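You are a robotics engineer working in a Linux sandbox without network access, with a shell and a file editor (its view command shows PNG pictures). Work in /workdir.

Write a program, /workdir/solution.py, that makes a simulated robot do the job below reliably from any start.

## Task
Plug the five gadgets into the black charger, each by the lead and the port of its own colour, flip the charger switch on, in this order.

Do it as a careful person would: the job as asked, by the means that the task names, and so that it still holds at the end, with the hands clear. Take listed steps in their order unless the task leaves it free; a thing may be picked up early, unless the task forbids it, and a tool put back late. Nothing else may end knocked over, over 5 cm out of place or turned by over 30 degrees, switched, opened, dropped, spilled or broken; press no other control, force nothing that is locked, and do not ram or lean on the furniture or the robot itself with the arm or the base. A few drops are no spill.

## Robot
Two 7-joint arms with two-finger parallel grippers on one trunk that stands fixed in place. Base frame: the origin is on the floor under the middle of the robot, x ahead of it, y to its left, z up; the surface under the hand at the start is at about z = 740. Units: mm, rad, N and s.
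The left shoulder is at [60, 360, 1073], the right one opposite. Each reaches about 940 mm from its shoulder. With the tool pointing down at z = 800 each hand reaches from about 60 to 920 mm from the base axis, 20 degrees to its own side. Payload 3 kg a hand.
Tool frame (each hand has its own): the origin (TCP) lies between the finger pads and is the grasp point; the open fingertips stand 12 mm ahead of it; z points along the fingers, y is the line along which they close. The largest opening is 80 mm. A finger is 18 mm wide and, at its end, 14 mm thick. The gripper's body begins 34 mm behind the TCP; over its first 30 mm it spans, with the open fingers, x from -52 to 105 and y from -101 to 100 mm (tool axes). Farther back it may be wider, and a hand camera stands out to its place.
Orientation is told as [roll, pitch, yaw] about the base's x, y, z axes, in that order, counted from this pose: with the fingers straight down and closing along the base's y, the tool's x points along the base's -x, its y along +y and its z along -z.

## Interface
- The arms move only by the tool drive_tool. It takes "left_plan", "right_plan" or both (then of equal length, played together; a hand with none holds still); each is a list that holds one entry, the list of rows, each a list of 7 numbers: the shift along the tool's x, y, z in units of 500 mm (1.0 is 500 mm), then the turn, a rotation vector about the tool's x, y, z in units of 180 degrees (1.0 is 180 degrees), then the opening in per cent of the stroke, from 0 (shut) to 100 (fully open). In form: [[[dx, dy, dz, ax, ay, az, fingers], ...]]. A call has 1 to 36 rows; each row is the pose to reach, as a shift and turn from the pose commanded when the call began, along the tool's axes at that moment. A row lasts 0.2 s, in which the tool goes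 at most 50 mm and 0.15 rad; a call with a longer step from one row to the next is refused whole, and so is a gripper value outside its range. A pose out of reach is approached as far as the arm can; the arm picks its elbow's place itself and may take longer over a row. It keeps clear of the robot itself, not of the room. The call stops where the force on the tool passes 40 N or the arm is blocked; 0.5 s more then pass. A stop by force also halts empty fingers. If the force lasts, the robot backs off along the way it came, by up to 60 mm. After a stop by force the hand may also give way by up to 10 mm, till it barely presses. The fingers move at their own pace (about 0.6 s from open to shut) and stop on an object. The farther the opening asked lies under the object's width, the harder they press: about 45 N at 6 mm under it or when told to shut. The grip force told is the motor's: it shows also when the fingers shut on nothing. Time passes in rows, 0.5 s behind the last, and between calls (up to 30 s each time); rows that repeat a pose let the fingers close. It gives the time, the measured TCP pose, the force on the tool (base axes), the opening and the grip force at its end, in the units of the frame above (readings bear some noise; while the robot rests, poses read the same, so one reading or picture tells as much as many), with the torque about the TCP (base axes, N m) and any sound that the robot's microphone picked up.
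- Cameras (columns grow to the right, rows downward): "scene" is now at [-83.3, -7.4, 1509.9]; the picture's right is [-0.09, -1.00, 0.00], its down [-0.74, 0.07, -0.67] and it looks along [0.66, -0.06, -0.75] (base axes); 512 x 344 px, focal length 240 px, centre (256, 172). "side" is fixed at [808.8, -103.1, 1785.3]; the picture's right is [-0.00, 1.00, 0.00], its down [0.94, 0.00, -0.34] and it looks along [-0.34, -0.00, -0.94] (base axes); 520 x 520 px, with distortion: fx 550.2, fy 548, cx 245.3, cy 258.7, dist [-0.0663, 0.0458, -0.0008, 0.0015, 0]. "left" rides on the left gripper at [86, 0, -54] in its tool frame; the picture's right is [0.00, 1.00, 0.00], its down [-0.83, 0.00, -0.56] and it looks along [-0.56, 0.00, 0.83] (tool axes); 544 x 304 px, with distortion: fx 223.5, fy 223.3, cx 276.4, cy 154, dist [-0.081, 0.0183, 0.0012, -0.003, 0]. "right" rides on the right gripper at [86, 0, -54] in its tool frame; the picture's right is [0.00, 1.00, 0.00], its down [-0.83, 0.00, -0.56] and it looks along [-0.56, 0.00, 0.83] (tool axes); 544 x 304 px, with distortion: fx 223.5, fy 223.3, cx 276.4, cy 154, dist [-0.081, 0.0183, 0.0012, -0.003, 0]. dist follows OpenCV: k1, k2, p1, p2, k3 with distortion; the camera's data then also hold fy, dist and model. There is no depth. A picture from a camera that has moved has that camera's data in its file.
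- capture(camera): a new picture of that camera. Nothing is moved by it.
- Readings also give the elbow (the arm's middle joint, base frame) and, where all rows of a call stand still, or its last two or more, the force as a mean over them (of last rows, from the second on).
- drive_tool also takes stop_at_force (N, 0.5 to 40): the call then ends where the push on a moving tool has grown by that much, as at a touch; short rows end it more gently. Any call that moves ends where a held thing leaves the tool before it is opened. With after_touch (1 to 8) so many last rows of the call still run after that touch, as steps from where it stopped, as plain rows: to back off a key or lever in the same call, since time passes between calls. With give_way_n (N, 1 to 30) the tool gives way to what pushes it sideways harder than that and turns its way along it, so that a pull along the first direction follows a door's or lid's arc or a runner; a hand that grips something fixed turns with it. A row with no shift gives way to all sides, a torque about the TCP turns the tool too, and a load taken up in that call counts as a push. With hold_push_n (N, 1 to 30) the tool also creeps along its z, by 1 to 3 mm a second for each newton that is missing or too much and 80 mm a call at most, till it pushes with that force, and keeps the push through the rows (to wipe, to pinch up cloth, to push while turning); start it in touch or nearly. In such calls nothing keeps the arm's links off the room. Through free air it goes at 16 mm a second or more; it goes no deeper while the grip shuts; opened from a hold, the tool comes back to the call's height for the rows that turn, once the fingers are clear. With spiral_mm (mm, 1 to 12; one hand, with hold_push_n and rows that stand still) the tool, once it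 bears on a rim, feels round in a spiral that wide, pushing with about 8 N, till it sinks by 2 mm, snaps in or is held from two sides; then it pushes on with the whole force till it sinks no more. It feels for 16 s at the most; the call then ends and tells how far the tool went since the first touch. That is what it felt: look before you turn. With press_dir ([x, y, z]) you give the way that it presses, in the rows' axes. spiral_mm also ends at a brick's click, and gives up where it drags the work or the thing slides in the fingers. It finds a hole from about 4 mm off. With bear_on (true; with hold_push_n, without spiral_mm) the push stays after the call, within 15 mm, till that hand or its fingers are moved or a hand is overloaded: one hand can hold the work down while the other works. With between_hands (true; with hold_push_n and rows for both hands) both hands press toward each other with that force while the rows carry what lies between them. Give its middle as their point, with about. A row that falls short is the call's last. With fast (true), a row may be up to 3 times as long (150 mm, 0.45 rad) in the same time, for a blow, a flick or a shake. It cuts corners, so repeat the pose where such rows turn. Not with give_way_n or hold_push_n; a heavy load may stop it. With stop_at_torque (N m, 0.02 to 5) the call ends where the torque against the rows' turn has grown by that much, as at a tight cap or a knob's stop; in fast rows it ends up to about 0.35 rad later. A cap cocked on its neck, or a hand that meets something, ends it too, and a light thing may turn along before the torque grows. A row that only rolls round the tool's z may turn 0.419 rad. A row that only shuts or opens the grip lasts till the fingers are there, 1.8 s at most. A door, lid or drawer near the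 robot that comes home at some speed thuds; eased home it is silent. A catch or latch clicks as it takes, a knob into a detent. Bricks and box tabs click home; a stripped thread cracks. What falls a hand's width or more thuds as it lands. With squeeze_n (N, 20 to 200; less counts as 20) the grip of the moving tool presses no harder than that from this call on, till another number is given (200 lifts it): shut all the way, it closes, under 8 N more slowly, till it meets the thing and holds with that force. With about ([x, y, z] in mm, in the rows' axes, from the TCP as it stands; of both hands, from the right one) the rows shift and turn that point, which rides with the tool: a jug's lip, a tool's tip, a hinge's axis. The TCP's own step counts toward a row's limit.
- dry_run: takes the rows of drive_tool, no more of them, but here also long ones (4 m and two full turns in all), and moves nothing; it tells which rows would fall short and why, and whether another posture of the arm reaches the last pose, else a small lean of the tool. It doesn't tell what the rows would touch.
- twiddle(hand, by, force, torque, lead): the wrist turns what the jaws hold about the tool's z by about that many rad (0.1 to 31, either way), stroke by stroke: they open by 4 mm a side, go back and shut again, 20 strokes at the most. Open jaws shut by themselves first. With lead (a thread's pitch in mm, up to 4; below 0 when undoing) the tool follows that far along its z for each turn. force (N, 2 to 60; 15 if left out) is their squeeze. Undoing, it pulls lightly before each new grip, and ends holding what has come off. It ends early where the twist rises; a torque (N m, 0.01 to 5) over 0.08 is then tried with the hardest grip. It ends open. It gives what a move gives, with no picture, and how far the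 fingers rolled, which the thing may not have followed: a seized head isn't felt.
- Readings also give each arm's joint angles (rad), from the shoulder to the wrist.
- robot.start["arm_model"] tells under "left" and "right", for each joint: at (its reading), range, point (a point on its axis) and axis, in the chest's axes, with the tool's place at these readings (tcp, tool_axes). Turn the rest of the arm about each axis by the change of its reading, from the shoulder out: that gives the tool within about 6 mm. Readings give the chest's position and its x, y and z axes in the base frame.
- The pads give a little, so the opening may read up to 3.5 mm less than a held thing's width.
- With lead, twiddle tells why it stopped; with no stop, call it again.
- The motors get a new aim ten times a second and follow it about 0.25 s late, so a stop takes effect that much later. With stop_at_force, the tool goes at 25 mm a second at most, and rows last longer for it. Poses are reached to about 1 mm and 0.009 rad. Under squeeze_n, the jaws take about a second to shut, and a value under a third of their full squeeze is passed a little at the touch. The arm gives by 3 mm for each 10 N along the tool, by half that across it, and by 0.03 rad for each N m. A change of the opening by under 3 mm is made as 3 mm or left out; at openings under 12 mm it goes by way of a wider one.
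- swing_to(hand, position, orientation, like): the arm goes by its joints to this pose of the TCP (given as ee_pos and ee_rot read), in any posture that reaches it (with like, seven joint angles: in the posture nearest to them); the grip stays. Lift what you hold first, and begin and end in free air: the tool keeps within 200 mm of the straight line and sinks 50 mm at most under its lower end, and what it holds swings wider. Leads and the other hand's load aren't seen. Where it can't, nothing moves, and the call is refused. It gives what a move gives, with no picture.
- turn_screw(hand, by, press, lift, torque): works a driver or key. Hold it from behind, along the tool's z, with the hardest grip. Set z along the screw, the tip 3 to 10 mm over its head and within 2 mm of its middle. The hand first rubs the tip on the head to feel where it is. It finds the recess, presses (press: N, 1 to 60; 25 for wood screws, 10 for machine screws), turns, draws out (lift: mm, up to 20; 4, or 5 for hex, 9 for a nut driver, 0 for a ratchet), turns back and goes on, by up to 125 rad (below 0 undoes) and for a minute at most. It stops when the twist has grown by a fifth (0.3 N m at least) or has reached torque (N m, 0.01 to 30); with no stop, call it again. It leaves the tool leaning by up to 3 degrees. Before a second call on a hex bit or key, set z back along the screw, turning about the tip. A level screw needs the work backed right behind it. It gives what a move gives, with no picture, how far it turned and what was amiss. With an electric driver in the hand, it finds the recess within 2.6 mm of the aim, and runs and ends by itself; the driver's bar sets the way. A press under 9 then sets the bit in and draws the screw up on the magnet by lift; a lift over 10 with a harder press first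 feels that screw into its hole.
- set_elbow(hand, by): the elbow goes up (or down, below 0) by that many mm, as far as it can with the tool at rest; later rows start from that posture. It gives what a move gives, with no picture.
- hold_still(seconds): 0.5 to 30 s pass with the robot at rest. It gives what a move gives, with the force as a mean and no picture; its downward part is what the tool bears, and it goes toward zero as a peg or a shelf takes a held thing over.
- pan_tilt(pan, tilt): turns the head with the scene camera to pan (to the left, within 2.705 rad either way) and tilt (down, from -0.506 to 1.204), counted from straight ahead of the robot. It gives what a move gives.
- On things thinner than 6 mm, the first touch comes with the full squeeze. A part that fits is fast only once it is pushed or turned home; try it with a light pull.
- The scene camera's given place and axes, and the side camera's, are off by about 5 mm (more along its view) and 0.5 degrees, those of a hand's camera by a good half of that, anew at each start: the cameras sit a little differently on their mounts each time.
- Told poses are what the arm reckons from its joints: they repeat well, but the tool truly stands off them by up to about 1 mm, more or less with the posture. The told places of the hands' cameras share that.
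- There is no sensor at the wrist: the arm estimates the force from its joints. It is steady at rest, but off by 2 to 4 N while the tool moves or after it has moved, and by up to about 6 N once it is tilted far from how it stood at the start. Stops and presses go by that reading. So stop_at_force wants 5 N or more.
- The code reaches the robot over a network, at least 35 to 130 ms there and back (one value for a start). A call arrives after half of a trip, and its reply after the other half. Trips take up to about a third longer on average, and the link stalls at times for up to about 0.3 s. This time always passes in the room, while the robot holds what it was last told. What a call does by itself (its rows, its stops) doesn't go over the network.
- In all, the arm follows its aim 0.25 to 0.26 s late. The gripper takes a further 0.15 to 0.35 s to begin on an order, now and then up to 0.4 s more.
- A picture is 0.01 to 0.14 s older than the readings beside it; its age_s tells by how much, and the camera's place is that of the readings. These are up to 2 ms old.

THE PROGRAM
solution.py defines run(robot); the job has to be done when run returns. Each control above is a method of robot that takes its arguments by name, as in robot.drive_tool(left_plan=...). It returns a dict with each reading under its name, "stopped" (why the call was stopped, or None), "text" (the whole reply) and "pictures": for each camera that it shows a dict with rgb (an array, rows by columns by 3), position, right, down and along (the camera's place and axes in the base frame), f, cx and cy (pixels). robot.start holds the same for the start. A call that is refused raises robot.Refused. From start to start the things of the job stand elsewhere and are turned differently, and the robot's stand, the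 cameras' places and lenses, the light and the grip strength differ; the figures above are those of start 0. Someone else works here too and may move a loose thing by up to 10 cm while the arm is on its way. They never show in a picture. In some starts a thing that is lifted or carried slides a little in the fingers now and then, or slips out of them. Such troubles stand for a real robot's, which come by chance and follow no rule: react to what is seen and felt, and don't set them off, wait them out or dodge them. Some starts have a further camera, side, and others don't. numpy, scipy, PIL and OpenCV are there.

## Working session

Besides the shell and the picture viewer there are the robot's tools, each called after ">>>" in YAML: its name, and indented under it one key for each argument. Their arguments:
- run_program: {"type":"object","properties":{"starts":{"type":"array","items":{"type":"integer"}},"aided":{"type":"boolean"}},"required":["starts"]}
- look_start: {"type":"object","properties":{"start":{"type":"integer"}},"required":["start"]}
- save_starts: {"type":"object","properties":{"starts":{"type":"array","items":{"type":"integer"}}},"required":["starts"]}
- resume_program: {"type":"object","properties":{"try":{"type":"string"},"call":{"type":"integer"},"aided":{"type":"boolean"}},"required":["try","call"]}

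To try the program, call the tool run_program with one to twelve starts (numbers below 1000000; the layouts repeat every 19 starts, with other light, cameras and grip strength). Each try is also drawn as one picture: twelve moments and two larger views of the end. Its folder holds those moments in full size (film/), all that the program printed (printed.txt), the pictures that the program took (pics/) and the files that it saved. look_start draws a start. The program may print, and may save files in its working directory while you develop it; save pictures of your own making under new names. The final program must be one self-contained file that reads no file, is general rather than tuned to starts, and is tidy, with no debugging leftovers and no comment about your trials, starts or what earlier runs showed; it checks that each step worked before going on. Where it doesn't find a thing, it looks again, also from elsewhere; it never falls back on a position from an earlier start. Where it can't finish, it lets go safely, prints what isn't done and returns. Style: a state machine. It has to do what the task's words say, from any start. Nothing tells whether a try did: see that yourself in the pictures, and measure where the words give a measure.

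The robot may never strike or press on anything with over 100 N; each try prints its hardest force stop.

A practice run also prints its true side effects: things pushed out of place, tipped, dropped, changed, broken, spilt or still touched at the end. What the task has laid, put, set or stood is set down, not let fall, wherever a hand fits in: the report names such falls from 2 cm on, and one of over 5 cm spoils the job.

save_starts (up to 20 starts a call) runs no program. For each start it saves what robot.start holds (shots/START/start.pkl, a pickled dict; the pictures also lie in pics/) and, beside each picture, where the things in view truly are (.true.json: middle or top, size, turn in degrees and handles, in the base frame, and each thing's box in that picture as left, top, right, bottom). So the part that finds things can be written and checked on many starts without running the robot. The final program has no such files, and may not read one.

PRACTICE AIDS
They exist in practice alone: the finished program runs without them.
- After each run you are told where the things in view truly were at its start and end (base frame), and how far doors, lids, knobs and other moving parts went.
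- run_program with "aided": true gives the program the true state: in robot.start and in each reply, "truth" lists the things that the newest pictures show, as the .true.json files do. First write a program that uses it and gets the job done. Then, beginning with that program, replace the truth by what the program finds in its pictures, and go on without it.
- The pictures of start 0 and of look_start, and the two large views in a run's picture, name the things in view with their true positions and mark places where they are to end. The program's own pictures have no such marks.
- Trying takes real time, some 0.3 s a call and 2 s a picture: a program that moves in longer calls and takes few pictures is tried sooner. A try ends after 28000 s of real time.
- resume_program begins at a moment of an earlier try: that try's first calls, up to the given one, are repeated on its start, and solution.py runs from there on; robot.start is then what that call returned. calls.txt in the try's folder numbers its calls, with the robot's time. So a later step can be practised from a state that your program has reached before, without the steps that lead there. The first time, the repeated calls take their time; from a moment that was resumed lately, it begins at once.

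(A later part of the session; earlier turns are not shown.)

```bash
cd /workdir; ls; wc -l src/*.py; diff -r src src_v26
```

```text
build.sh
cam.py
col.py
core.py
core23.py
core26.py
d1.py
d2.py
d3.py
dev.py
dry.npy
e1.py
e10.py
e2.py
e3.py
e4.py
e5.py
e6.py
e7.py
e8.py
e9.py
ed.py
hook.py
ins.py
lib0.py
m1.py
m2.py
mk.sh
mont.py
o0.pkl
o0.txt
o1.pkl
o1.txt
o_new.txt
old
p1.py
p2.py
p3.py
p4.py
pics
pk.py
rooms.pkl
rooms19.pkl
runs
shots
show.py
solution.py
src
src_v14
src_v15
src_v16
src_v17
src_v18
src_v20
src_v21
src_v22
src_v23
src_v24
src_v25
src_v26
start0
t1.py
t10.py
t11.py
t12.py
t13.py
t14.py
t15.py
t16.py
t17.py
t18.py
t19.py
t2.py
t20.py
t21.py
t22.py
t23.py
t24.py
t25.py
t26.py
t27.py
t28.py
t29.py
t3.py
t30.py
t31.py
t32.py
t33.py
t34.py
t35.py
t36.py
t37.py
t38.py
t39.py
t4.py
t40.py
t41.py
t42.py
t43.py
t44.py
t45.py
t46.py
t47.py
t48.py
t49.py
t5.py
t50.py
t51.py
t52.py
t53.py
t54.py
t55.py
t56.py
t57.py
t58.py
t59.py
t6.py
t60.py
t61.py
t62.py
t63.py
t64.py
t65.py
t66.py
t67.py
t68.py
t69.py
t7.py
t70.py
t71.py
t72.py
t73.py
t74.py
t75.py
t76.py
t77.py
t78.py
t79.py
t8.py
t80.py
t81.py
t82.py
t83.py
t84.py
t85.py
t86.py
t87.py
t88.py
t89.py
t9.py
tl.py
top.py
v
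vw.py
x1.py
x2.py
x3.py
x5.pkl
    36 src/a_head.py
    72 src/b_geom.py
    82 src/c_shapes.py
   284 src/d_view.py
   156 src/e_fit.py
   221 src/f_arm.py
   328 src/g_room.py
   430 src/h_plan.py
   642 src/i_job.py
  2251 total
diff -r src/d_view.py src_v26/d_view.py
120,121c120
<         """For each colour, how much of each pixel it fills. Pink in warm light takes on the hue
<         of red, but is pale throughout."""
---
>         """For each colour, how much of each pixel it fills."""
125,130c124,126
<         pale, shares = ramp(cv2.dilate(saturation, np.ones((5, 5))), 0.58, 0.50), {}
<         for name, (low, high, none, full) in PAINT.items():
<             high += 13 * pale if name == "pink" else 0
<             shares[name] = (ramp(hue, low - 2, low + 2) * ramp(hue, high + 2, high - 2)
<                             * ramp(saturation, none, full) * lit).astype(np.float32)
<         return shares
---
>         return {name: (ramp(hue, low - 2, low + 2) * ramp(hue, high + 2, high - 2)
>                        * ramp(saturation, none, full) * lit).astype(np.float32)
>                 for name, (low, high, none, full) in PAINT.items()}
```

```bash
cd /workdir; cat src/a_head.py src/f_arm.py
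```

```text
"""Plug five gadgets into a charger, each by the lead of its colour, then switch it on.

The program is a state machine (class Job):

    survey      find the charger and the gadgets
    arrange     back each gadget against the batten, which takes the push of its plug (push, carry)
    identify    read the colours of the charger's ports
    sort        part the leads, so that none comes to lie under one that is plugged in (shelve)
    choose      bring the next lead to the middle (fetch) and put its plugs in (pick, insert),
                after laying them free if need be (lay, tow)
    inspect     if a plug was heard to pop out, find it and put it back (reseat)
    switch      press the switch and see that the lamp is lit (confirm)
    recover     after any trouble, let go and survey anew

Everything is located with the hand cameras, by fitting models of the things to colour
maps. Plugs are held from behind, with the hand leaning so that it clears the tall gadgets.

Units are mm, N and degrees. Each thing has a frame on the table: for a gadget or the
charger it lies under the port, with u pointing into the port, v to the left and z up; for
a plug it lies under the middle of the body, with u pointing along the pin.
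"""
import itertools
from collections import Counter
from dataclasses import astuple, dataclass, replace
from functools import cached_property, lru_cache, partial

import cv2
import numpy as np
from scipy.optimize import least_squares, linear_sum_assignment, nnls
from scipy.sparse.csgraph import dijkstra
from scipy.spatial.transform import Rotation

HANDS = ("left", "right")
COLOURS = ("red", "pink", "yellow", "green", "blue")
UP = np.array([0.0, 0.0, 1.0])



# --------------------------------------------------------------------------- arms

FINGERS_DOWN = np.diag([-1.0, 1.0, -1.0])
SHOULDER, UPPER_ARM, FOREARM, REACH = np.array([60.0, 360.0, 1073.0]), 326.6, 392.8, 716.0
PLAIN_POSTURE = [0.0, 0.3, 0.0, 1.8, 0.0, 1.1, 0.0]


@dataclass(frozen=True)
class Pose:
    """A place of the tool. Its camera is behind it, seen along the yaw; with a lean, the
    fingers point forward as well as down, and with a roll to the left."""
    x: float
    y: float
    z: float
    yaw: float = 0.0
    lean: float = 0.0
    roll: float = 0.0

    @classmethod
    def at(cls, point, yaw=0.0, lean=0.0, roll=0.0):
        return cls(*map(float, point), float(yaw), float(lean), float(roll))

    @cached_property
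    def position(self):
        return np.array([self.x, self.y, self.z])

    @cached_property
    def rotation(self):
        return Rotation.from_euler("ZYX", [self.yaw, -self.lean, self.roll],
                                   degrees=True).as_matrix() @ FINGERS_DOWN

    def moved(self, shift):
        return Pose.at(self.position + shift, self.yaw, self.lean, self.roll)

    def at_least(self, height):
        return replace(self, z=max(self.z, height))


def between(poses, step, turn):
    """Poses along a path, at most a step and a turn apart, without the first."""
    path = []
    for start, end in zip(poses, poses[1:]):
        first, change = np.array(astuple(start)), np.subtract(astuple(end), astuple(start))
        count = int(np.ceil(max(np.linalg.norm(change[:3]) / step,
                                np.abs(change[3:]).sum() / turn, 1e-6)))
        path += [Pose(*(first + change * (k + 1) / count)) for k in range(count)]
    return path


@lru_cache
def hand_points(opening):
    """The hand's surface in the tool frame: first the fingers, then all the rest."""
    fingers = np.vstack([np.vstack([corners, (corners[:8] + corners[8:]) / 2])
                         for corners in finger_solids(opening)])
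    camera = [(x, y, z) for y in (-14, 0, 14) for x, z in (
        (96, -47), (77, -60), (108, -66), (89, -79), (86, -53), (102, -56), (70, -71), (70, -85),
        (55, -77), (55, -91), (40, -83), (40, -97))]
    return fingers, np.vstack([surface((-21, 21, -101, 101, -100, -34)), camera,
                               surface((-31, 31, -96, 96, -165, -100), 16),
                               surface((-52, -30, -18, 18, -81, -45))])


class Arm:
    """One arm, moved to poses in the base frame. What is heard meanwhile is counted in sounds."""

    def __init__(self, robot, hand, sounds):
        self.robot, self.hand = robot, hand
        self.side = 1 if hand == "left" else -1
        self.shoulder = SHOULDER * [1, self.side, 1]
        self.reading, self.sounds = robot.start, sounds
        self.aim = Pose(0, 0, 0)
        self.aim = self.measured
        self.opening = self.width
        self.camera = Camera(robot.start["pictures"][hand], self.aim)

    def note(self, reading):
        self.reading = reading
        self.sounds.update((reading.get("heard") or "").replace(",", " ").split())

    def read(self, name):
        return np.array(self.reading[f"{self.hand}_{name}"], float)

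    @property
    def measured(self):
        roll, pitch, yaw = np.degrees(self.read("ee_rot"))
        return Pose.at(self.read("ee_pos"), self.aim.yaw + wrap(yaw - self.aim.yaw), -pitch, roll)

    @property
    def width(self):
        return float(self.read("grip_width"))

    @property
    def force(self):
        return self.read("contact_force")

    def middle_yaw(self, pose):
        """The yaw at which the wrist is in the middle of its range, at the place of a pose."""
        return np.degrees(np.arctan2(pose.y - self.shoulder[1], pose.x - self.shoulder[0])) - 45 * self.side

    def twist(self, pose):
        return wrap(pose.yaw - self.middle_yaw(pose))

    def wound(self, pose):
        """The pose with its yaw counted within the wrist's range."""
        return replace(pose, yaw=self.middle_yaw(pose) + self.twist(pose))

    def wrist(self, pose):
        axis = pose.rotation[:, 2]
        flange = pose.position - 207 * axis
        inward = self.shoulder - flange
        inward -= axis * (inward @ axis)
        return flange + 88 * inward / np.linalg.norm(inward)

    def stretch(self, pose):
        return np.linalg.norm(self.wrist(pose) - self.shoulder) / REACH

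    def strain(self, pose):
        """How near a pose is to the end of the arm's or the wrist's range; over 1 is beyond."""
        return max(self.stretch(pose), abs(self.twist(pose)) / 158)

    def bend(self, pose):
        """How far the tool is bent in from the line of the forearm, with the elbow up."""
        line = self.wrist(pose) - self.shoulder
        length = np.linalg.norm(line)
        cosine = (length ** 2 + FOREARM ** 2 - UPPER_ARM ** 2) / (2 * length * FOREARM)
        return np.degrees(np.arccos(line @ pose.rotation[:, 2] / length) - np.arccos(min(cosine, 1)))

    @property
    def elbow_aside(self):
        """How far the elbow is from the upright plane through the shoulder and the wrist."""
        normal = np.cross(UP, self.wrist(self.aim) - self.shoulder)
        return abs((self.read("elbow") - self.shoulder) @ normal) / np.linalg.norm(normal)

    def raise_elbow(self, by):
        self.note(self.robot.set_elbow(hand=self.hand, by=by))

    @property
    def contortion(self):
        """The largest turn of the joints that roll the arm about its length, in rad."""
        return np.abs(self.read("joint angles")[[0, 2, 4]]).max()

    def swing_to(self, pose):
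        """Go to a pose by the joints, ending in the plain posture."""
        self.note(self.robot.swing_to(
            hand=self.hand, position=pose.position.tolist(), like=PLAIN_POSTURE,
            orientation=np.radians([pose.roll, -pose.lean, pose.yaw]).tolist()))
        self.aim = pose
        self.reckon()

    def balls(self, pose, opening, fingers=True):
        """Centres and radii of balls that outline the hand, the wrist and the forearm."""
        tips, rest = hand_points(round(opening))
        points = (np.vstack([tips, rest]) if fingers else rest) @ pose.rotation.T + pose.position
        wrist = self.wrist(pose)
        forearm = self.shoulder + 250 * UP - wrist
        thick = ([pose.position - back * pose.rotation[:, 2] for back in (140, 175, 210)]
                 + [wrist + length * forearm / np.linalg.norm(forearm) for length in (0, 60, 130)])
        return np.vstack([points, thick]), np.r_[np.zeros(len(points)), 50, 55, 55, 70, 70, 70]

    def plan(self, path):
        """The rows for a path. Past half a turn, they go on turning the same way."""
        axes, turn, rows = self.aim.rotation, np.zeros(3), []
        for pose in path:
            short = Rotation.from_matrix(axes.T @ pose.rotation).as_rotvec() / np.pi
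            long = short * (1 - 2 / max(np.linalg.norm(short), 1e-6))
            turn = short if np.linalg.norm(short - turn) <= np.linalg.norm(long - turn) else long
            rows.append(np.r_[(pose.position - self.aim.position) @ axes / 500, turn,
                              np.clip(self.opening / 0.8, 0, 100)].tolist())
        return {f"{self.hand}_plan": [rows]}

    def reaches(self, *poses):
        """Whether the arm could follow a path from where it is."""
        path = between((self.aim,) + poses, 250, 40)
        try:
            return "fall short" not in self.robot.dry_run(**self.plan(path))["text"]
        except self.robot.Refused:
            return False

    def move(self, *poses, opening=None, step=45.0, rest=0, lag=14, **options):
        """Follow a path and rest for some rows. False if the arm is stopped or lags too far."""
        if opening is not None:
            self.opening = opening
        path = between((self.aim,) + poses, step, min(8.0, step / 3))
        path += [poses[-1] if poses else self.aim] * rest
        for first in range(0, len(path), 22):
            part = path[first:first + 22]
            self.note(self.robot.drive_tool(**self.plan(part), **options))
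            self.aim = part[-1]
            if self.reading["stopped"] or "out of reach" in self.reading["text"] or self.lag > lag:
                self.aim = self.measured
                return False
        return True

    @property
    def lag(self):
        return float(np.linalg.norm(self.aim.position - self.measured.position))

    def reckon(self):
        """At rest in free air, correct the aim on record by the measured pose."""
        share = 1.0 if self.lag > 1.5 else 0.4
        self.aim = Pose(*np.average([astuple(self.aim), astuple(self.measured)], axis=0,
                                    weights=[1 - share, share]))

    def press(self, start, direction, lead, limit):
        """Push along the line from a pose, never aiming more than a lead ahead of the tool, till
        it gets no farther or passes a limit. Returns how far along the line it is."""
        before, depth = -np.inf, (self.measured.position - start.position) @ direction
        while before + 0.3 < depth < limit:
            self.move(start.moved((depth + lead) * direction), step=2, rest=1, lag=lead + 8)
            before, depth = depth, (self.measured.position - start.position) @ direction
        return float(depth)

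    def grip(self, opening, **options):
        """Open or shut the fingers and wait for them."""
        self.move(opening=opening, rest=6, **options)

    def look(self):
        picture = self.robot.capture(camera=self.hand)["pictures"][self.hand]
        return View(self.camera, picture, self.width)
```

```bash
cd /workdir; cat src/i_job.py | sed -n 1,330p
```

```text
# --------------------------------------------------------------------------- the job

class Trouble(Exception):
    """A step didn't work; the hand lets go and the room is looked at anew."""


class Job:
    """The state machine. Each state does its step, checks it, and returns the next state."""
    MAX_STEPS, MAX_SETBACKS = 400, 30

    def __init__(self, robot):
        self.robot, self.room, self.sounds = robot, Room(), Counter()
        self.arms = [Arm(robot, hand, self.sounds) for hand in HANDS]
        self.plan = Planner(self.room, self.arms)
        self.setbacks, self.times_laid = Counter(), Counter()
        self.unsorted, self.homes = [-1, 1], {}
        self.subject = None
        self.resting_height = None
        self.switched_on = False

    def run(self):
        state = self.survey
        for _ in range(self.MAX_STEPS):
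            try:
                state = state()
            except (Trouble, self.robot.Refused) as trouble:
                state = self.setback(self.subject, trouble, self.recover)
            if state is None or sum(self.setbacks.values()) > self.MAX_SETBACKS:
                break
        self.finish()

    def setback(self, subject, what, state):
        print(what)
        self.setbacks[subject] += 1
        return state

    # ---- moving about

    def move(self, *poses, **options):
        """Follow a path; gently if the hand holds something, which could swing or catch."""
        if self.resting_height is not None:
            options.setdefault("stop_at_force", 20)
        if not self.arm.move(*poses, **options):
            raise Trouble(f"The {self.arm.hand} hand was stopped on its way.")

    def go(self, *goals, opening=None, step=45.0):
        """Take the working arm on a free path to the first of the poses that it can reach. The
        tool only leans out beyond the line of the forearm with the elbow aside, for then the
        wrist can turn over."""
        arm = self.arm
        if not goals:
            raise Trouble("There is no room for the hand.")
        if arm.bend(goals[0]) < 6 and arm.elbow_aside < 130:
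            arm.raise_elbow(-60)
        for halfway, by in ((False, 0), (False, -80), (False, 300), (True, 300), (False, -80)):
            if halfway:
                yaw = (arm.aim.yaw + arm.wound(goals[0]).yaw) / 2
                self.travel([Pose.at(arm.aim.position + [ahead, 0, 60], yaw) for ahead in (0, 70, -70)],
                            opening, step)
            if by:
                arm.raise_elbow(by)
            if self.travel(goals, opening, step):
                return
        raise Trouble(f"The {arm.hand} hand has no free path.")

    def travel(self, goals, opening, step):
        arm = self.arm
        for goal in goals:
            for path in self.plan.routes(arm, goal, arm.opening if opening is None else opening):
                if arm.reaches(*path):
                    self.move(*path, opening=opening, step=step, rest=1)
                    arm.reckon()
                    return True
        return False

    def look_from(self, *poses, **options):
        self.go(*poses, **options)
        return self.arm.look()

    def park(self):
        """Take the working arm up and out to its side, in the plain posture. With the wrist turned
        over it only gets up by leaning more, and close to the trunk it may only get free by a swing."""
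        arm = self.arm
        pose = Pose(590, arm.side * 500, 1080)
        if np.linalg.norm(arm.aim.position - pose.position) > 10:
            high = [replace(arm.aim, x=arm.aim.x - back, lean=arm.aim.lean + lean).at_least(1070)
                    for lean in (0, 25, 45) for back in (0, 70, 140)]
            try:
                self.go(pose, *high, opening=80)
            except Trouble:
                if arm.aim.x > 430:
                    raise
                arm.swing_to(Pose(430, arm.side * 300, 1080))
        if np.linalg.norm(arm.aim.position - pose.position) > 10 or arm.contortion > 0.6:
            arm.swing_to(pose)

    def work_with(self, arm):
        if arm is not self.arm or arm.contortion > 1.15:
            self.park()
            self.arm = arm

    def let_go(self):
        """Set down whatever the hand holds, open it and draw it back; farther out if the trunk
        cramps the arm."""
        arm = self.arm
        if self.resting_height is not None and arm.width > 0.5:
            arm.move(replace(arm.aim, z=self.resting_height), step=4, stop_at_force=10)
            if arm.aim.x < 430 and arm.aim.z > self.resting_height + 20:
                arm.move(replace(arm.aim, x=arm.aim.x + 70, z=self.resting_height), step=4,
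                         stop_at_force=10)
        self.resting_height = None
        if arm.opening == 0:
            arm.grip(PLUG_OPENING if arm.width < 20 else 80)
        if not arm.move(arm.aim.moved(-45 * arm.aim.rotation[:, 2]), step=15) and arm.aim.x < 380:
            arm.move(arm.aim.moved([70, 0, 30]), step=15)

    # ---- states: finding things

    def survey(self):
        """Find the charger and the gadgets, each time from somewhat different places."""
        room, views, self.subject = self.room, [], "survey"
        shift = min(self.setbacks["survey"], 1) * 50 * heading(137 * self.setbacks["survey"])
        for arm in (self.arm, *self.arms):
            self.arm = arm
            self.park()
        for arm in self.arms:
            self.work_with(arm)
            poses = (Pose(560, arm.side * 380, 1010), Pose(700, arm.side * 260, 1030, 0, -15),
                     Pose(560, arm.side * 250, 1030, 0, -35), Pose(580, arm.side * 30, 1010))
            own = [self.look_from(pose.moved(shift * [0.4, 1, 0]), pose, opening=80) for pose in poses]
            if not (arm.camera.mount.any() or calibrate(own)):
                return self.setback("survey", "The fingers don't show clearly.", self.survey)
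            views += own[1:]
        room.charger = room.charger or find_charger(views, room.table)
        if room.charger is None:
            return self.setback("survey", "The charger isn't found.", self.survey)
        if missing := [colour for colour in room.find_gadgets(views) if not room.has_plug(colour)]:
            return self.setback("survey", f"Gadgets not found: {', '.join(missing)}.", self.survey)
        return self.arrange

    def recover(self):
        self.let_go()
        return self.survey

    def sight_gadget(self, colour):
        """Look at a gadget from close by."""
        view = self.look_from(*self.plan.gadget_sights(self.arm, colour), opening=80)
        if self.room.fit_gadget([view], colour, self.room.gadgets[colour]) < 0.4:
            raise Trouble(f"The {colour} gadget isn't where it was.")

    # ---- states: backing the gadgets

    def unbacked(self):
        """The gadgets that don't stand in their slots. One with its plug in is left alone, unless
        it keeps the hands from a port."""
        room, plan, slots = self.room, self.plan, self.plan.slots()

        def in_place(colour):
            gap, v, turn = room.stance(colour)
            if room.has_plug(colour):
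                return (gap < 15 and abs(turn) < 10 or self.setbacks[colour, "arrange"]
                        or all(map(plan.takers, set(PORTS) - room.plugged)))
            return room.is_backed(colour) and abs(v - slots[colour]) < 8

        return [colour for colour in COLOURS if not in_place(colour)]

    def arrange(self):
        """Choose the next gadget to back against the batten, and the way to do it."""
        room, plan, slots = self.room, self.plan, self.plan.slots()
        todo = [(colour, arm) for colour in self.unbacked()
                for arm in plan.nearer_first(room.gadgets[colour].origin)]
        if not todo:
            return self.choose if room.sockets else self.identify
        pushes = [(self.setbacks[colour, "push"], push[1] > 0,
                   arm is not plan.nearer_first(room.gadgets[colour].origin)[0],
                   arm is not self.arm, push[1] - room.stance(colour)[0], colour, arm)
                  for colour, arm in todo if self.setbacks[colour, "push"] % 3 < 2
                  and (push := plan.push(arm, colour, slots[colour]))]
        if pushes:
            return partial(self.push, *min(pushes, key=lambda push: push[:5])[5:])
        for colour, arm in sorted(todo, key=lambda job: (room.stance(job[0])[0] < -8,
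                                                         -abs(plan.drift(job[0])[0] - slots[job[0]]))):
            if any(plan.carry(arm, colour, goal) for goal in plan.stages(colour, slots[colour])):
                return partial(self.carry, colour, arm)
        colour = todo[0][0]
        return self.setback((colour, "arrange"), f"The {colour} gadget can't be brought to the batten.",
                            self.survey)

    def push(self, colour, arm):
        """Push a gadget back with the fingertips, which also turns it square."""
        room, self.subject = self.room, (colour, "push")
        self.work_with(arm)
        self.sight_gadget(colour)
        push = self.plan.push(arm, colour, self.plan.slots()[colour])
        if push is None or colour not in self.unbacked():
            return self.arrange
        (above, start, *path), left = push
        forward, gap = heading(path[-1].yaw), room.stance(colour)[0]
        self.go(above, opening=PUSH_OPENING)
        self.move(start, step=15)
        arm.move(*path, step=4, stop_at_force=12)
        felt = (not left and (arm.measured.position - path[-1].position) @ forward > -9
                and arm.press(path[-1], forward, lead=3.5, limit=10) < 10)
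        here = arm.measured
        room.gadgets[colour] = Frame(here.x, here.y, room.table, here.yaw).shifted(PUSH_TIP)
        self.move(arm.aim.moved(-15 * forward), arm.aim.moved(40 * UP - 35 * forward), step=15)
        self.sight_gadget(colour)
        if felt and room.stance(colour)[0] < 9 and abs(room.stance(colour)[2]) < 5:
            room.backed[colour] = room.gadgets[colour]
        elif room.stance(colour)[0] > gap - 6:
            return self.setback(self.subject, f"The {colour} gadget didn't slide.", self.arrange)
        return self.arrange

    def carry(self, colour, arm):
        """Lift a gadget a little and set it down in or nearer to its slot. If it meets anything,
        put it back."""
        plan, self.subject = self.plan, (colour, "carry")
        self.work_with(arm)
        self.sight_gadget(colour)
        goal, poses = next(((goal, poses) for goal in plan.stages(colour, plan.slots()[colour])
                            if (poses := plan.carry(arm, colour, goal))), (None, None))
        if poses is None:
            return self.arrange
        above, grip, *path, end = poses
        self.go(above, opening=80)
        self.move(grip, step=5, stop_at_force=10)
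        arm.grip(0)
        if abs(arm.width - GADGETS[colour].hold_width) > 8:
            raise Trouble(f"The fingers didn't get the {colour} gadget.")
        self.resting_height = grip.z
        self.move(path[0], step=8)
        if not (arm.move(*path[1:], step=8, stop_at_force=12) and self.set_down(end)):
            if arm.width < 2:
                raise Trouble(f"The {colour} gadget slipped from the fingers.")
            way = path[:1] + between(path, 8, 3)
            done = np.argmin([np.linalg.norm(pose.position - arm.aim.position) for pose in way])
            self.move(*way[done::-1], step=8)
            self.set_down(grip)
            self.setback(self.subject, f"The {colour} gadget met something on its way.", None)
        self.room.gadgets[colour] = replace(plan.held(colour, arm.aim, goal.yaw - end.yaw),
                                            z=self.room.table)
        self.resting_height = None
        arm.grip(80)
        self.move(arm.aim.moved(45 * UP), step=15)
        self.setbacks[colour, "push"] += -self.setbacks[colour, "push"] % 3
        self.sight_gadget(colour)
        return self.arrange

    def set_down(self, pose):
        """Lower what the hand holds till it touches. False if that is well above the table."""
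        self.arm.move(pose.moved(-2 * UP), step=3, stop_at_force=9)
        return self.arm.measured.z < pose.z + 18

    def identify(self):
        """Look at the charger from the front to learn the colour of each port."""
        charger, self.subject = self.room.charger, "rings"
        point = [-70, 0, 130] + min(self.setbacks["rings"], 1) * 25 * heading(137 * self.setbacks["rings"])
        poses = [Pose.at(charger.to_base(point + [u, 0, 0]), charger.yaw, 15) for u in (0, -30)]
        if not self.room.read_rings(self.look_from(*poses, opening=80)):
            return self.setback("rings", "The colours of the charger's ports don't show.", self.identify)
        return self.choose

    # ---- states: sorting the leads

    def overview(self):
        """Chart the leads on the working hand's side, after a setback from other places, and see
        that the gadgets there haven't moved."""
        room, side, setbacks = self.room, self.arm.side, sum(self.setbacks.values())
        poses = [Pose.at(room.charger.to_base([-105, side * v, 290])
                         + min(setbacks, 1) * 25 * heading(137 * setbacks), 0, -27) for v in (340, 30)]
        poses.sort(key=lambda pose: abs(pose.y - self.arm.aim.y))
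        views = [self.look_from(*[pose.moved([-k, k * side, 0]) for k in (0, 25, 50, 80)], opening=80)
                 for pose in poses]
        room.chart_leads(views, afresh=True)
        for colour in COLOURS:
            if self.setbacks[colour, "place"] < 3 and (room.astray(views, colour) or (
                    room.in_sight(views, colour) and not room.still_there(views, colour))):
                self.subject = colour, "place"
                raise Trouble(f"The {colour} gadget isn't where it was.")
        return views

    def sort(self):
        """Choose the next lead to lay in a lane, the uppermost first. Waiting there, it is clear
        of the others and won't come under a lead that is plugged in before it."""
        room, side, self.subject = self.room, self.unsorted[0], "leads"
        self.work_with(self.arms[side > 0])
        views = self.overview()
        if self.unbacked():
            return self.arrange
        row, tries = [colour for colour in COLOURS if GADGETS[colour].side == side], self.times_laid
        todo = [colour for colour in row if tries[colour] < 6 and not (
            colour in room.queue and room.in_lane(colour, 70 + 20 * tries[colour]))]
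        if not todo:
            for colour in row:
                room.enqueue(colour)
            self.unsorted.remove(side)
            return self.choose
        colour = min(todo, key=lambda colour: room.chart.buried(colour) + 100 * room.lane_clutter(colour)
                     + 10 * tries[colour])
        return partial(self.shelve, colour, room.loose_plugs(views, colour))

    def shelve(self, colour, plugs):
        """Lift a lead by its bend and lay it in its lane. Where the bend can't be taken, first
        draw one end aside."""
        plan, port, self.subject = self.plan, self.next_port(colour), (colour, "lane")
        self.times_laid[colour] += 1
        if plugs and self.hoist(colour, partial(plan.lane_hoists, colour=colour, plugs=plugs,
                                                lane=self.room.lane(colour))):
            self.room.enqueue(colour)
            return self.sort
        for plug in sorted(plugs, key=lambda plug: plug.x + 100 * (not plan.lies_free(plug))):
            if any(plan.loose_grasps(self.arm, plug)) and plan.plug_sights(self.arm, plug):
                return partial(self.pick, port, plug, self.arm)
        return partial(self.tow, port, plugs[0] if plugs else None)

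    def hoist(self, colour, ways):
        """Move a lead by its cord, in the first of the planned ways that an arm can follow after
        a closer look. False if there is none, or the fingers miss the cord."""
        arms = sorted(self.arms, key=lambda arm: arm is not self.arm)
        arm, (_, spot, _) = next(((arm, way) for arm in arms for way in ways(arm)), (None, [None] * 3))
        if arm is None:
            return False
        self.work_with(arm)
        self.sight_table(spot)
        for grasp, spot, path in itertools.islice(ways(arm), 24):
            if arm.reaches(arm.wound(grasp.pose(spot)), *path):
                held = self.pinch(grasp, spot) < 2 and 0.5 < arm.width < 6
```

```bash
cd /workdir; cat src/i_job.py | sed -n 331,645p
```

```text
                self.room.misses = [] if held else self.room.misses[-2:] + [spot]
                if held:
                    self.move(*path, step=22)
                    arm.grip(80)
                    self.resting_height = None
                self.let_go()
                self.unhook(colour)
                return held
        return False

    def unhook(self, colour):
        """A cord that is let go may spring up and fall over a finger. If so, lower the hand till
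        the cord stands by itself, and draw the finger out from under it."""
        arm = self.arm
        for _ in range(3):
            if (way := arm.look().snag(colour)) is None:
                return
            low = replace(arm.aim, z=self.room.table + 27)
            for pose in (low, low.moved(60 * way * [1, 1, 0])):
                if self.plan.fits(arm, [arm.aim, pose], 80, 3):
                    arm.move(pose, opening=80, step=15)
            self.move(arm.aim.moved(45 * UP), step=15)

    # ---- states: plugging in

    def next_port(self, colour):
        return next((port for port in PORTS
                     if port.colour == colour and port not in self.room.plugged), None)

    def choose(self):
        """Look over the table and choose the next plug; of two, the left one for the left port.
        A lead is finished before the next is begun, unless it gives much trouble."""
        room, plan, self.subject = self.room, self.plan, "leads"
        ports = [port for port in map(self.next_port, room.queue) if port]
        if self.unsorted:
            return self.sort
        if self.one_is_loose():
            return self.inspect
        if not ports:
            return self.switch
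        port = min(ports, key=lambda port: self.setbacks[port.colour] // 7)
        colour = port.colour
        if not room.anchors(colour):
            self.work_with(plan.nearer_first(room.lane(colour).shifted(HALF_LEAD[colour]).origin)[0])
        for arm in sorted(self.arms, key=lambda arm: arm is not self.arm):
            self.work_with(arm)
            if plugs := room.loose_plugs(self.overview(), colour):
                break
        if self.unbacked():
            return self.arrange
        if not plugs:
            return self.setback(colour, f"No {colour} plug shows.", partial(self.tow, port, None))
        if (not room.anchors(colour) and self.times_laid[colour, "middle"] < 3
                and all(room.charger.to_local(plug.origin)[1] > 200 for plug in plugs)):
            return partial(self.fetch, colour, plugs)
        options = []
        for plug in plugs:
            cost = (45 * (not plan.lies_free(plug)) + plug.shifted(-80).distance(room.frame(port))
                    + 150 * any(plug.to_local(other.origin)[1] > 10 for other in plugs))
            for arm in filter(partial(plan.plug_sights, plug=plug), plan.nearer_first(plug.origin)):
                cost_of_arm = 90 * self.setbacks[port, arm] + 20 * (arm is not self.arm)
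                if plan.firm_grasp(arm, plug, port):
                    options.append((cost + cost_of_arm, plug, arm))
                elif any(plan.can_take(arm, grasp, plug) for grasp in ANY_GRASPS):
                    options.append((cost + cost_of_arm + 60, plug, arm))
            options.append((cost + 1000, plug, None))
        _, plug, arm = min(options, key=lambda option: option[0])
        if arm is None:
            return self.setback(colour, f"A {colour} plug is hard to get at.",
                                partial(self.tow, port, plug))
        return partial(self.pick, port, plug, arm)

    def fetch(self, colour, plugs):
        """Bring a lead from the left to the middle. From there neither plug has to be carried
        over the other's cord, which would twist it."""
        self.subject = colour
        self.times_laid[colour, "middle"] += 1
        self.hoist(colour, partial(self.plan.lane_hoists, colour=colour, plugs=plugs,
                                   lane=self.plan.middle_lane(self.arm, colour)))
        return self.choose

    def sight_table(self, frame, again=False):
        """Look at a place on the table from close by; if again, then from elsewhere."""
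        poses = self.plan.plug_sights(self.arm, frame)
        view = self.look_from(*poses[len(poses) // 4:] * again, *poses, opening=PLUG_OPENING)
        self.room.chart_leads([view])
        return view

    def pinch(self, grasp, frame):
        """Feel for the table and shut the fingers just over it. Returns how much higher than
        expected they came down; if that is on something thick, they stay open."""
        arm = self.arm
        self.go(grasp.pose(frame).moved(50 * UP))
        pose = arm.wound(grasp.pose(frame))
        floor = pose.z - grasp.lift
        self.move(replace(pose, z=floor + 15), step=15)
        arm.move(replace(pose, z=floor - 2.5), step=1.5, rest=2, stop_at_force=10)
        high = arm.measured.z - floor
        if high < 7.5:
            self.resting_height = floor + (high + 0.7 if high > 2.5 else high + grasp.lift)
            arm.move(replace(pose, z=self.resting_height), step=5)
            arm.grip(0)
        return high

    def tow(self, port, plug):
        """Bring a plug that doesn't show, or that the fingers can't get at, into the open by its
        cord."""
        self.subject = colour = port.colour
        turn = max(self.setbacks[colour] - 1, 0)
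        end = plug.origin if plug else self.plan.hiding_place(colour, turn)
        if end is not None:
            self.hoist(colour, partial(self.plan.end_hoists, port=port, end=end, turn=turn))
        return self.choose

    def pick(self, port, plug, arm):
        """Take up a plug: for its port if it lies free and this hand gets there, else to lay it
        down where that is so."""
        plan, colour, self.subject = self.plan, port.colour, (port, arm)
        self.work_with(arm)
        for again in (False, True):
            if found := self.room.plugs_in(self.sight_table(plug, again), colour, plug.origin, 60):
                break
        else:
            return self.setback(colour, f"The {colour} plug isn't where it was.", self.choose)
        plug = min((frame for _, frame in found), key=plug.distance)
        free = plan.lies_free(plug)
        firm = not self.unsorted and free and plan.firm_grasp(arm, plug, port)
        if self.times_laid[port] > (4 if firm else 2):
            del self.times_laid[port]
            return self.setback(colour, f"The {colour} plug won't lie free.", partial(self.tow, port, plug))
        grasps = itertools.chain([firm] if firm else [], plan.loose_grasps(arm, plug))
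        grasp = next((grasp for grasp in itertools.islice(grasps, 8)
                      if arm.reaches(arm.wound(grasp.pose(plug)))), None)
        if grasp is None:
            return self.setback(colour, f"The fingers have no room at the {colour} plug.",
                                partial(self.tow, port, plug))
        high = self.pinch(grasp, plug)
        if not 8 < arm.width < (17 if free else 13):
            self.let_go()
            return self.setback(colour, f"The fingers didn't get the {colour} plug alone.",
                                partial(self.tow, port, plug) if self.setbacks[colour] % 2 else self.choose)
        self.move(arm.aim.moved(45 * UP), step=15)
        if grasp is firm and high < 2 and 10 < arm.width < 12:
            return partial(self.insert, port, grasp)
        return partial(self.lay, port, plug, replace(grasp, skew=0))

    def lay(self, port, plug, grasp):
        """Lay the held plug on a clear place, with its lead trailing behind it."""
        arm, plan = self.arm, self.plan
        place = plan.resting_place(arm, grasp, plug, port)
        if place is None:
            self.let_go()
            return self.setback(port.colour, f"There is no place to lay the {port.colour} plug.",
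                                partial(self.tow, port, plug))
        self.go(grasp.pose(place.shifted(-LAYING_RUN)).moved(35 * UP), step=25)
        self.move(arm.wound(grasp.pose(place)).moved(12 * UP), step=15)
        self.let_go()
        if self.unsorted:
            return self.sort
        self.times_laid[port] += 1
        taker = min(plan.nearer_first(self.room.frame(port).origin), key=lambda taker: (
            not plan.firm_grasp(taker, place, port), self.setbacks[port, taker]))
        return partial(self.pick, port, place, taker)

    def sight_port(self, port, lean):
        """The frame of a port, from its ring as the hand with the plug sees it, or None."""
        room, frame, views = self.room, self.room.frame(port), []
        places = SOCKETS - room.sockets[port.colour] if port.on_charger else [0]
        for point in PORT_SIGHTS:
            views.append(self.look_from(Pose.at(frame.to_base(point), frame.yaw, lean), step=25))
            if not port.on_charger and len(views) == 1:
                seen = room.fit_gadget(views, port.colour, frame) > 0.3
                if not (seen and room.is_backed(port.colour)):
                    return None
                frame = replace(room.frame(port), yaw=room.charger.yaw)
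            if fit := fit_rings(views, frame, places, port.on_charger, (2, 3, 1, 0.01)):
                return fit
        return None

    def push_home(self, line):
        """Push the held plug ever harder along a line. True once it is heard to snap in."""
        arm, forward, snaps = self.arm, heading(line.yaw), self.sounds["snap"]
        for lead in (3.5, 6, 8.5, 10, 11.5, 13, 14.5, 16, 18):
            depth = arm.press(line, forward, lead, limit=7)
            if self.sounds["snap"] > snaps or np.linalg.norm(arm.force) > 34 or depth >= 7:
                break
        arm.move(line.moved((depth + 0.5) * forward), step=2)
        return self.sounds["snap"] > snaps

    def feed(self, home):
        """Push the held plug home; if it meets the port's rim, then a little to each side in turn.
        If it doesn't snap in, draw it back and return False."""
        forward, side = heading(home.yaw), heading(home.yaw + 90)
        for left, up in ((0, 0), (0, 2.5), (0, -2.5), (2.5, 0), (-2.5, 0)):
            line = home.moved(left * side + up * UP)
            self.move(line.moved(-(PIN + 6) * forward), step=10, rest=1, stop_at_force=35)
            self.arm.reckon()
            self.move(line.moved(-(PIN + 1) * forward), step=2)
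            if self.push_home(line):
                return True
        self.move(home.moved(-25 * forward), home.moved(-70 * forward + 20 * UP), step=10)
        return False

    def insert(self, port, grasp):
        """Put the held plug into its port, and see that it stays there."""
        arm, room = self.arm, self.room
        frame = self.sight_port(port, grasp.lean)
        if frame is None or not self.feed(arm.wound(grasp.pose(seat_in(frame)))):
            self.go(grasp.pose(room.frame(port).shifted(-150)).moved(45 * UP), step=25)
            raise Trouble(f"The plug doesn't go into {port}." if frame else
                          f"The ring of {port} isn't where it was.")
        self.resting_height = None
        room.plugged.add(port)
        self.homes[port] = arm, arm.aim
        self.let_go()
        self.check_port(port)
        return self.choose

    def check_port(self, port):
        """See whether a plug is in its port, from further places if need be."""
        shares = []
        for v in (25, -25, 0):
            if v < 0 and not port.on_charger:
                self.sight_gadget(port.colour)
            frame = self.room.frame(port)
            poses = [Pose.at(frame.to_base([u, v, z]), frame.yaw, lean)
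                     for u, z, lean in ((-50, 130, 0), (-60, 190, 0), (-80, 130, 15), (-90, 250, 0))]
            view = self.look_from(*self.plan.fitting(self.arm, poses, PLUG_OPENING), opening=PLUG_OPENING)
            if (share := self.room.plug_share(view, port)) is not None:
                shares.append(share)
                if share > 0.6:
                    return
        if shares:
            self.room.plugged.discard(port)
            self.setback(port.colour, f"There is no plug in {port}.", None)

    def one_is_loose(self):
        """Whether the sounds tell of fewer plugs that are fast than are taken to be in."""
        return self.sounds["snap"] - self.sounds["pop"] < len(self.room.plugged)

    def inspect(self):
        """Look for the plug that was heard to pop out."""
        room, self.subject = self.room, "ports"
        for port in reversed(self.homes):
            if port in room.plugged and self.one_is_loose():
                self.work_with(self.plan.nearer_first(room.frame(port).origin)[0])
                self.check_port(port)
        return self.reseat

    def reseat(self):
        """Push the plugs home again, the latest first, till the loose one snaps in."""
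        self.subject = "ports"
        for port, (arm, home) in reversed(self.homes.items()):
            if port in self.room.plugged and self.one_is_loose():
                self.work_with(arm)
                self.go(home.moved(-45 * home.rotation[:, 2]), opening=PLUG_OPENING)
                if arm.move(home.moved(-3 * heading(home.yaw)), step=4, stop_at_force=10):
                    arm.grip(0)
                    self.push_home(home)
                self.let_go()
        if self.one_is_loose():
            self.sounds["pop"] -= 1
            return self.setback("ports", "No loose plug is found.", self.choose)
        return self.choose

    # ---- states: switching on

    def switch(self):
        """Press the switch's far end ever harder till it clicks, and then on to its stop; after a
        setback, in another way."""
        presses, self.subject = self.plan.switch_presses(), "switch"
        if not presses:
            raise Trouble("There is no room for the hand at the switch.")
        arm, pose = presses[self.setbacks["switch"] % len(presses)]
        self.work_with(arm)
        self.go(pose.moved(30 * UP), opening=0)
        pose, clicks = arm.wound(pose), self.sounds["click"]
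        self.move(pose.moved(4 * UP), step=8)
        for lead in (3, 6, 8.5, 10.5, 12):
            clicked = self.sounds["click"] > clicks
            arm.press(pose, -UP, lead, limit=9)
            if clicked or arm.force[2] > 32:
                break
        self.move(pose.moved(30 * UP), step=10)
        return self.confirm

    def confirm(self):
        """See that the charger's lamp is lit."""
        charger = self.room.charger
        poses = [Pose.at(charger.to_base([u, -40, z]), charger.yaw, lean)
                 for u, z, lean in ((-20, 230, 0), (-60, 130, 10), (-70, 230, 10))]
        self.switched_on = any(self.room.lamp_lit(self.look_from(*poses[first:], opening=80))
                               for first in (0, 1))
        if not self.switched_on:
            return self.setback("switch", "The charger's lamp isn't lit.", self.switch)
        return self.inspect if self.one_is_loose() else None

    def finish(self):
        """Let go, take the hands away and tell what isn't done."""
        try:
            if self.resting_height is not None:
                self.let_go()
            self.park()
        except (Trouble, self.robot.Refused) as trouble:
            print(trouble)
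        undone = [f"{port} has no plug in it" for port in PORTS if port not in self.room.plugged]
        undone += ["the charger isn't switched on"] * (not self.switched_on)
        print("Not done: " + "; ".join(undone) + "." if undone else "All is plugged in and on.")


def run(robot):
    Job(robot).run()
```

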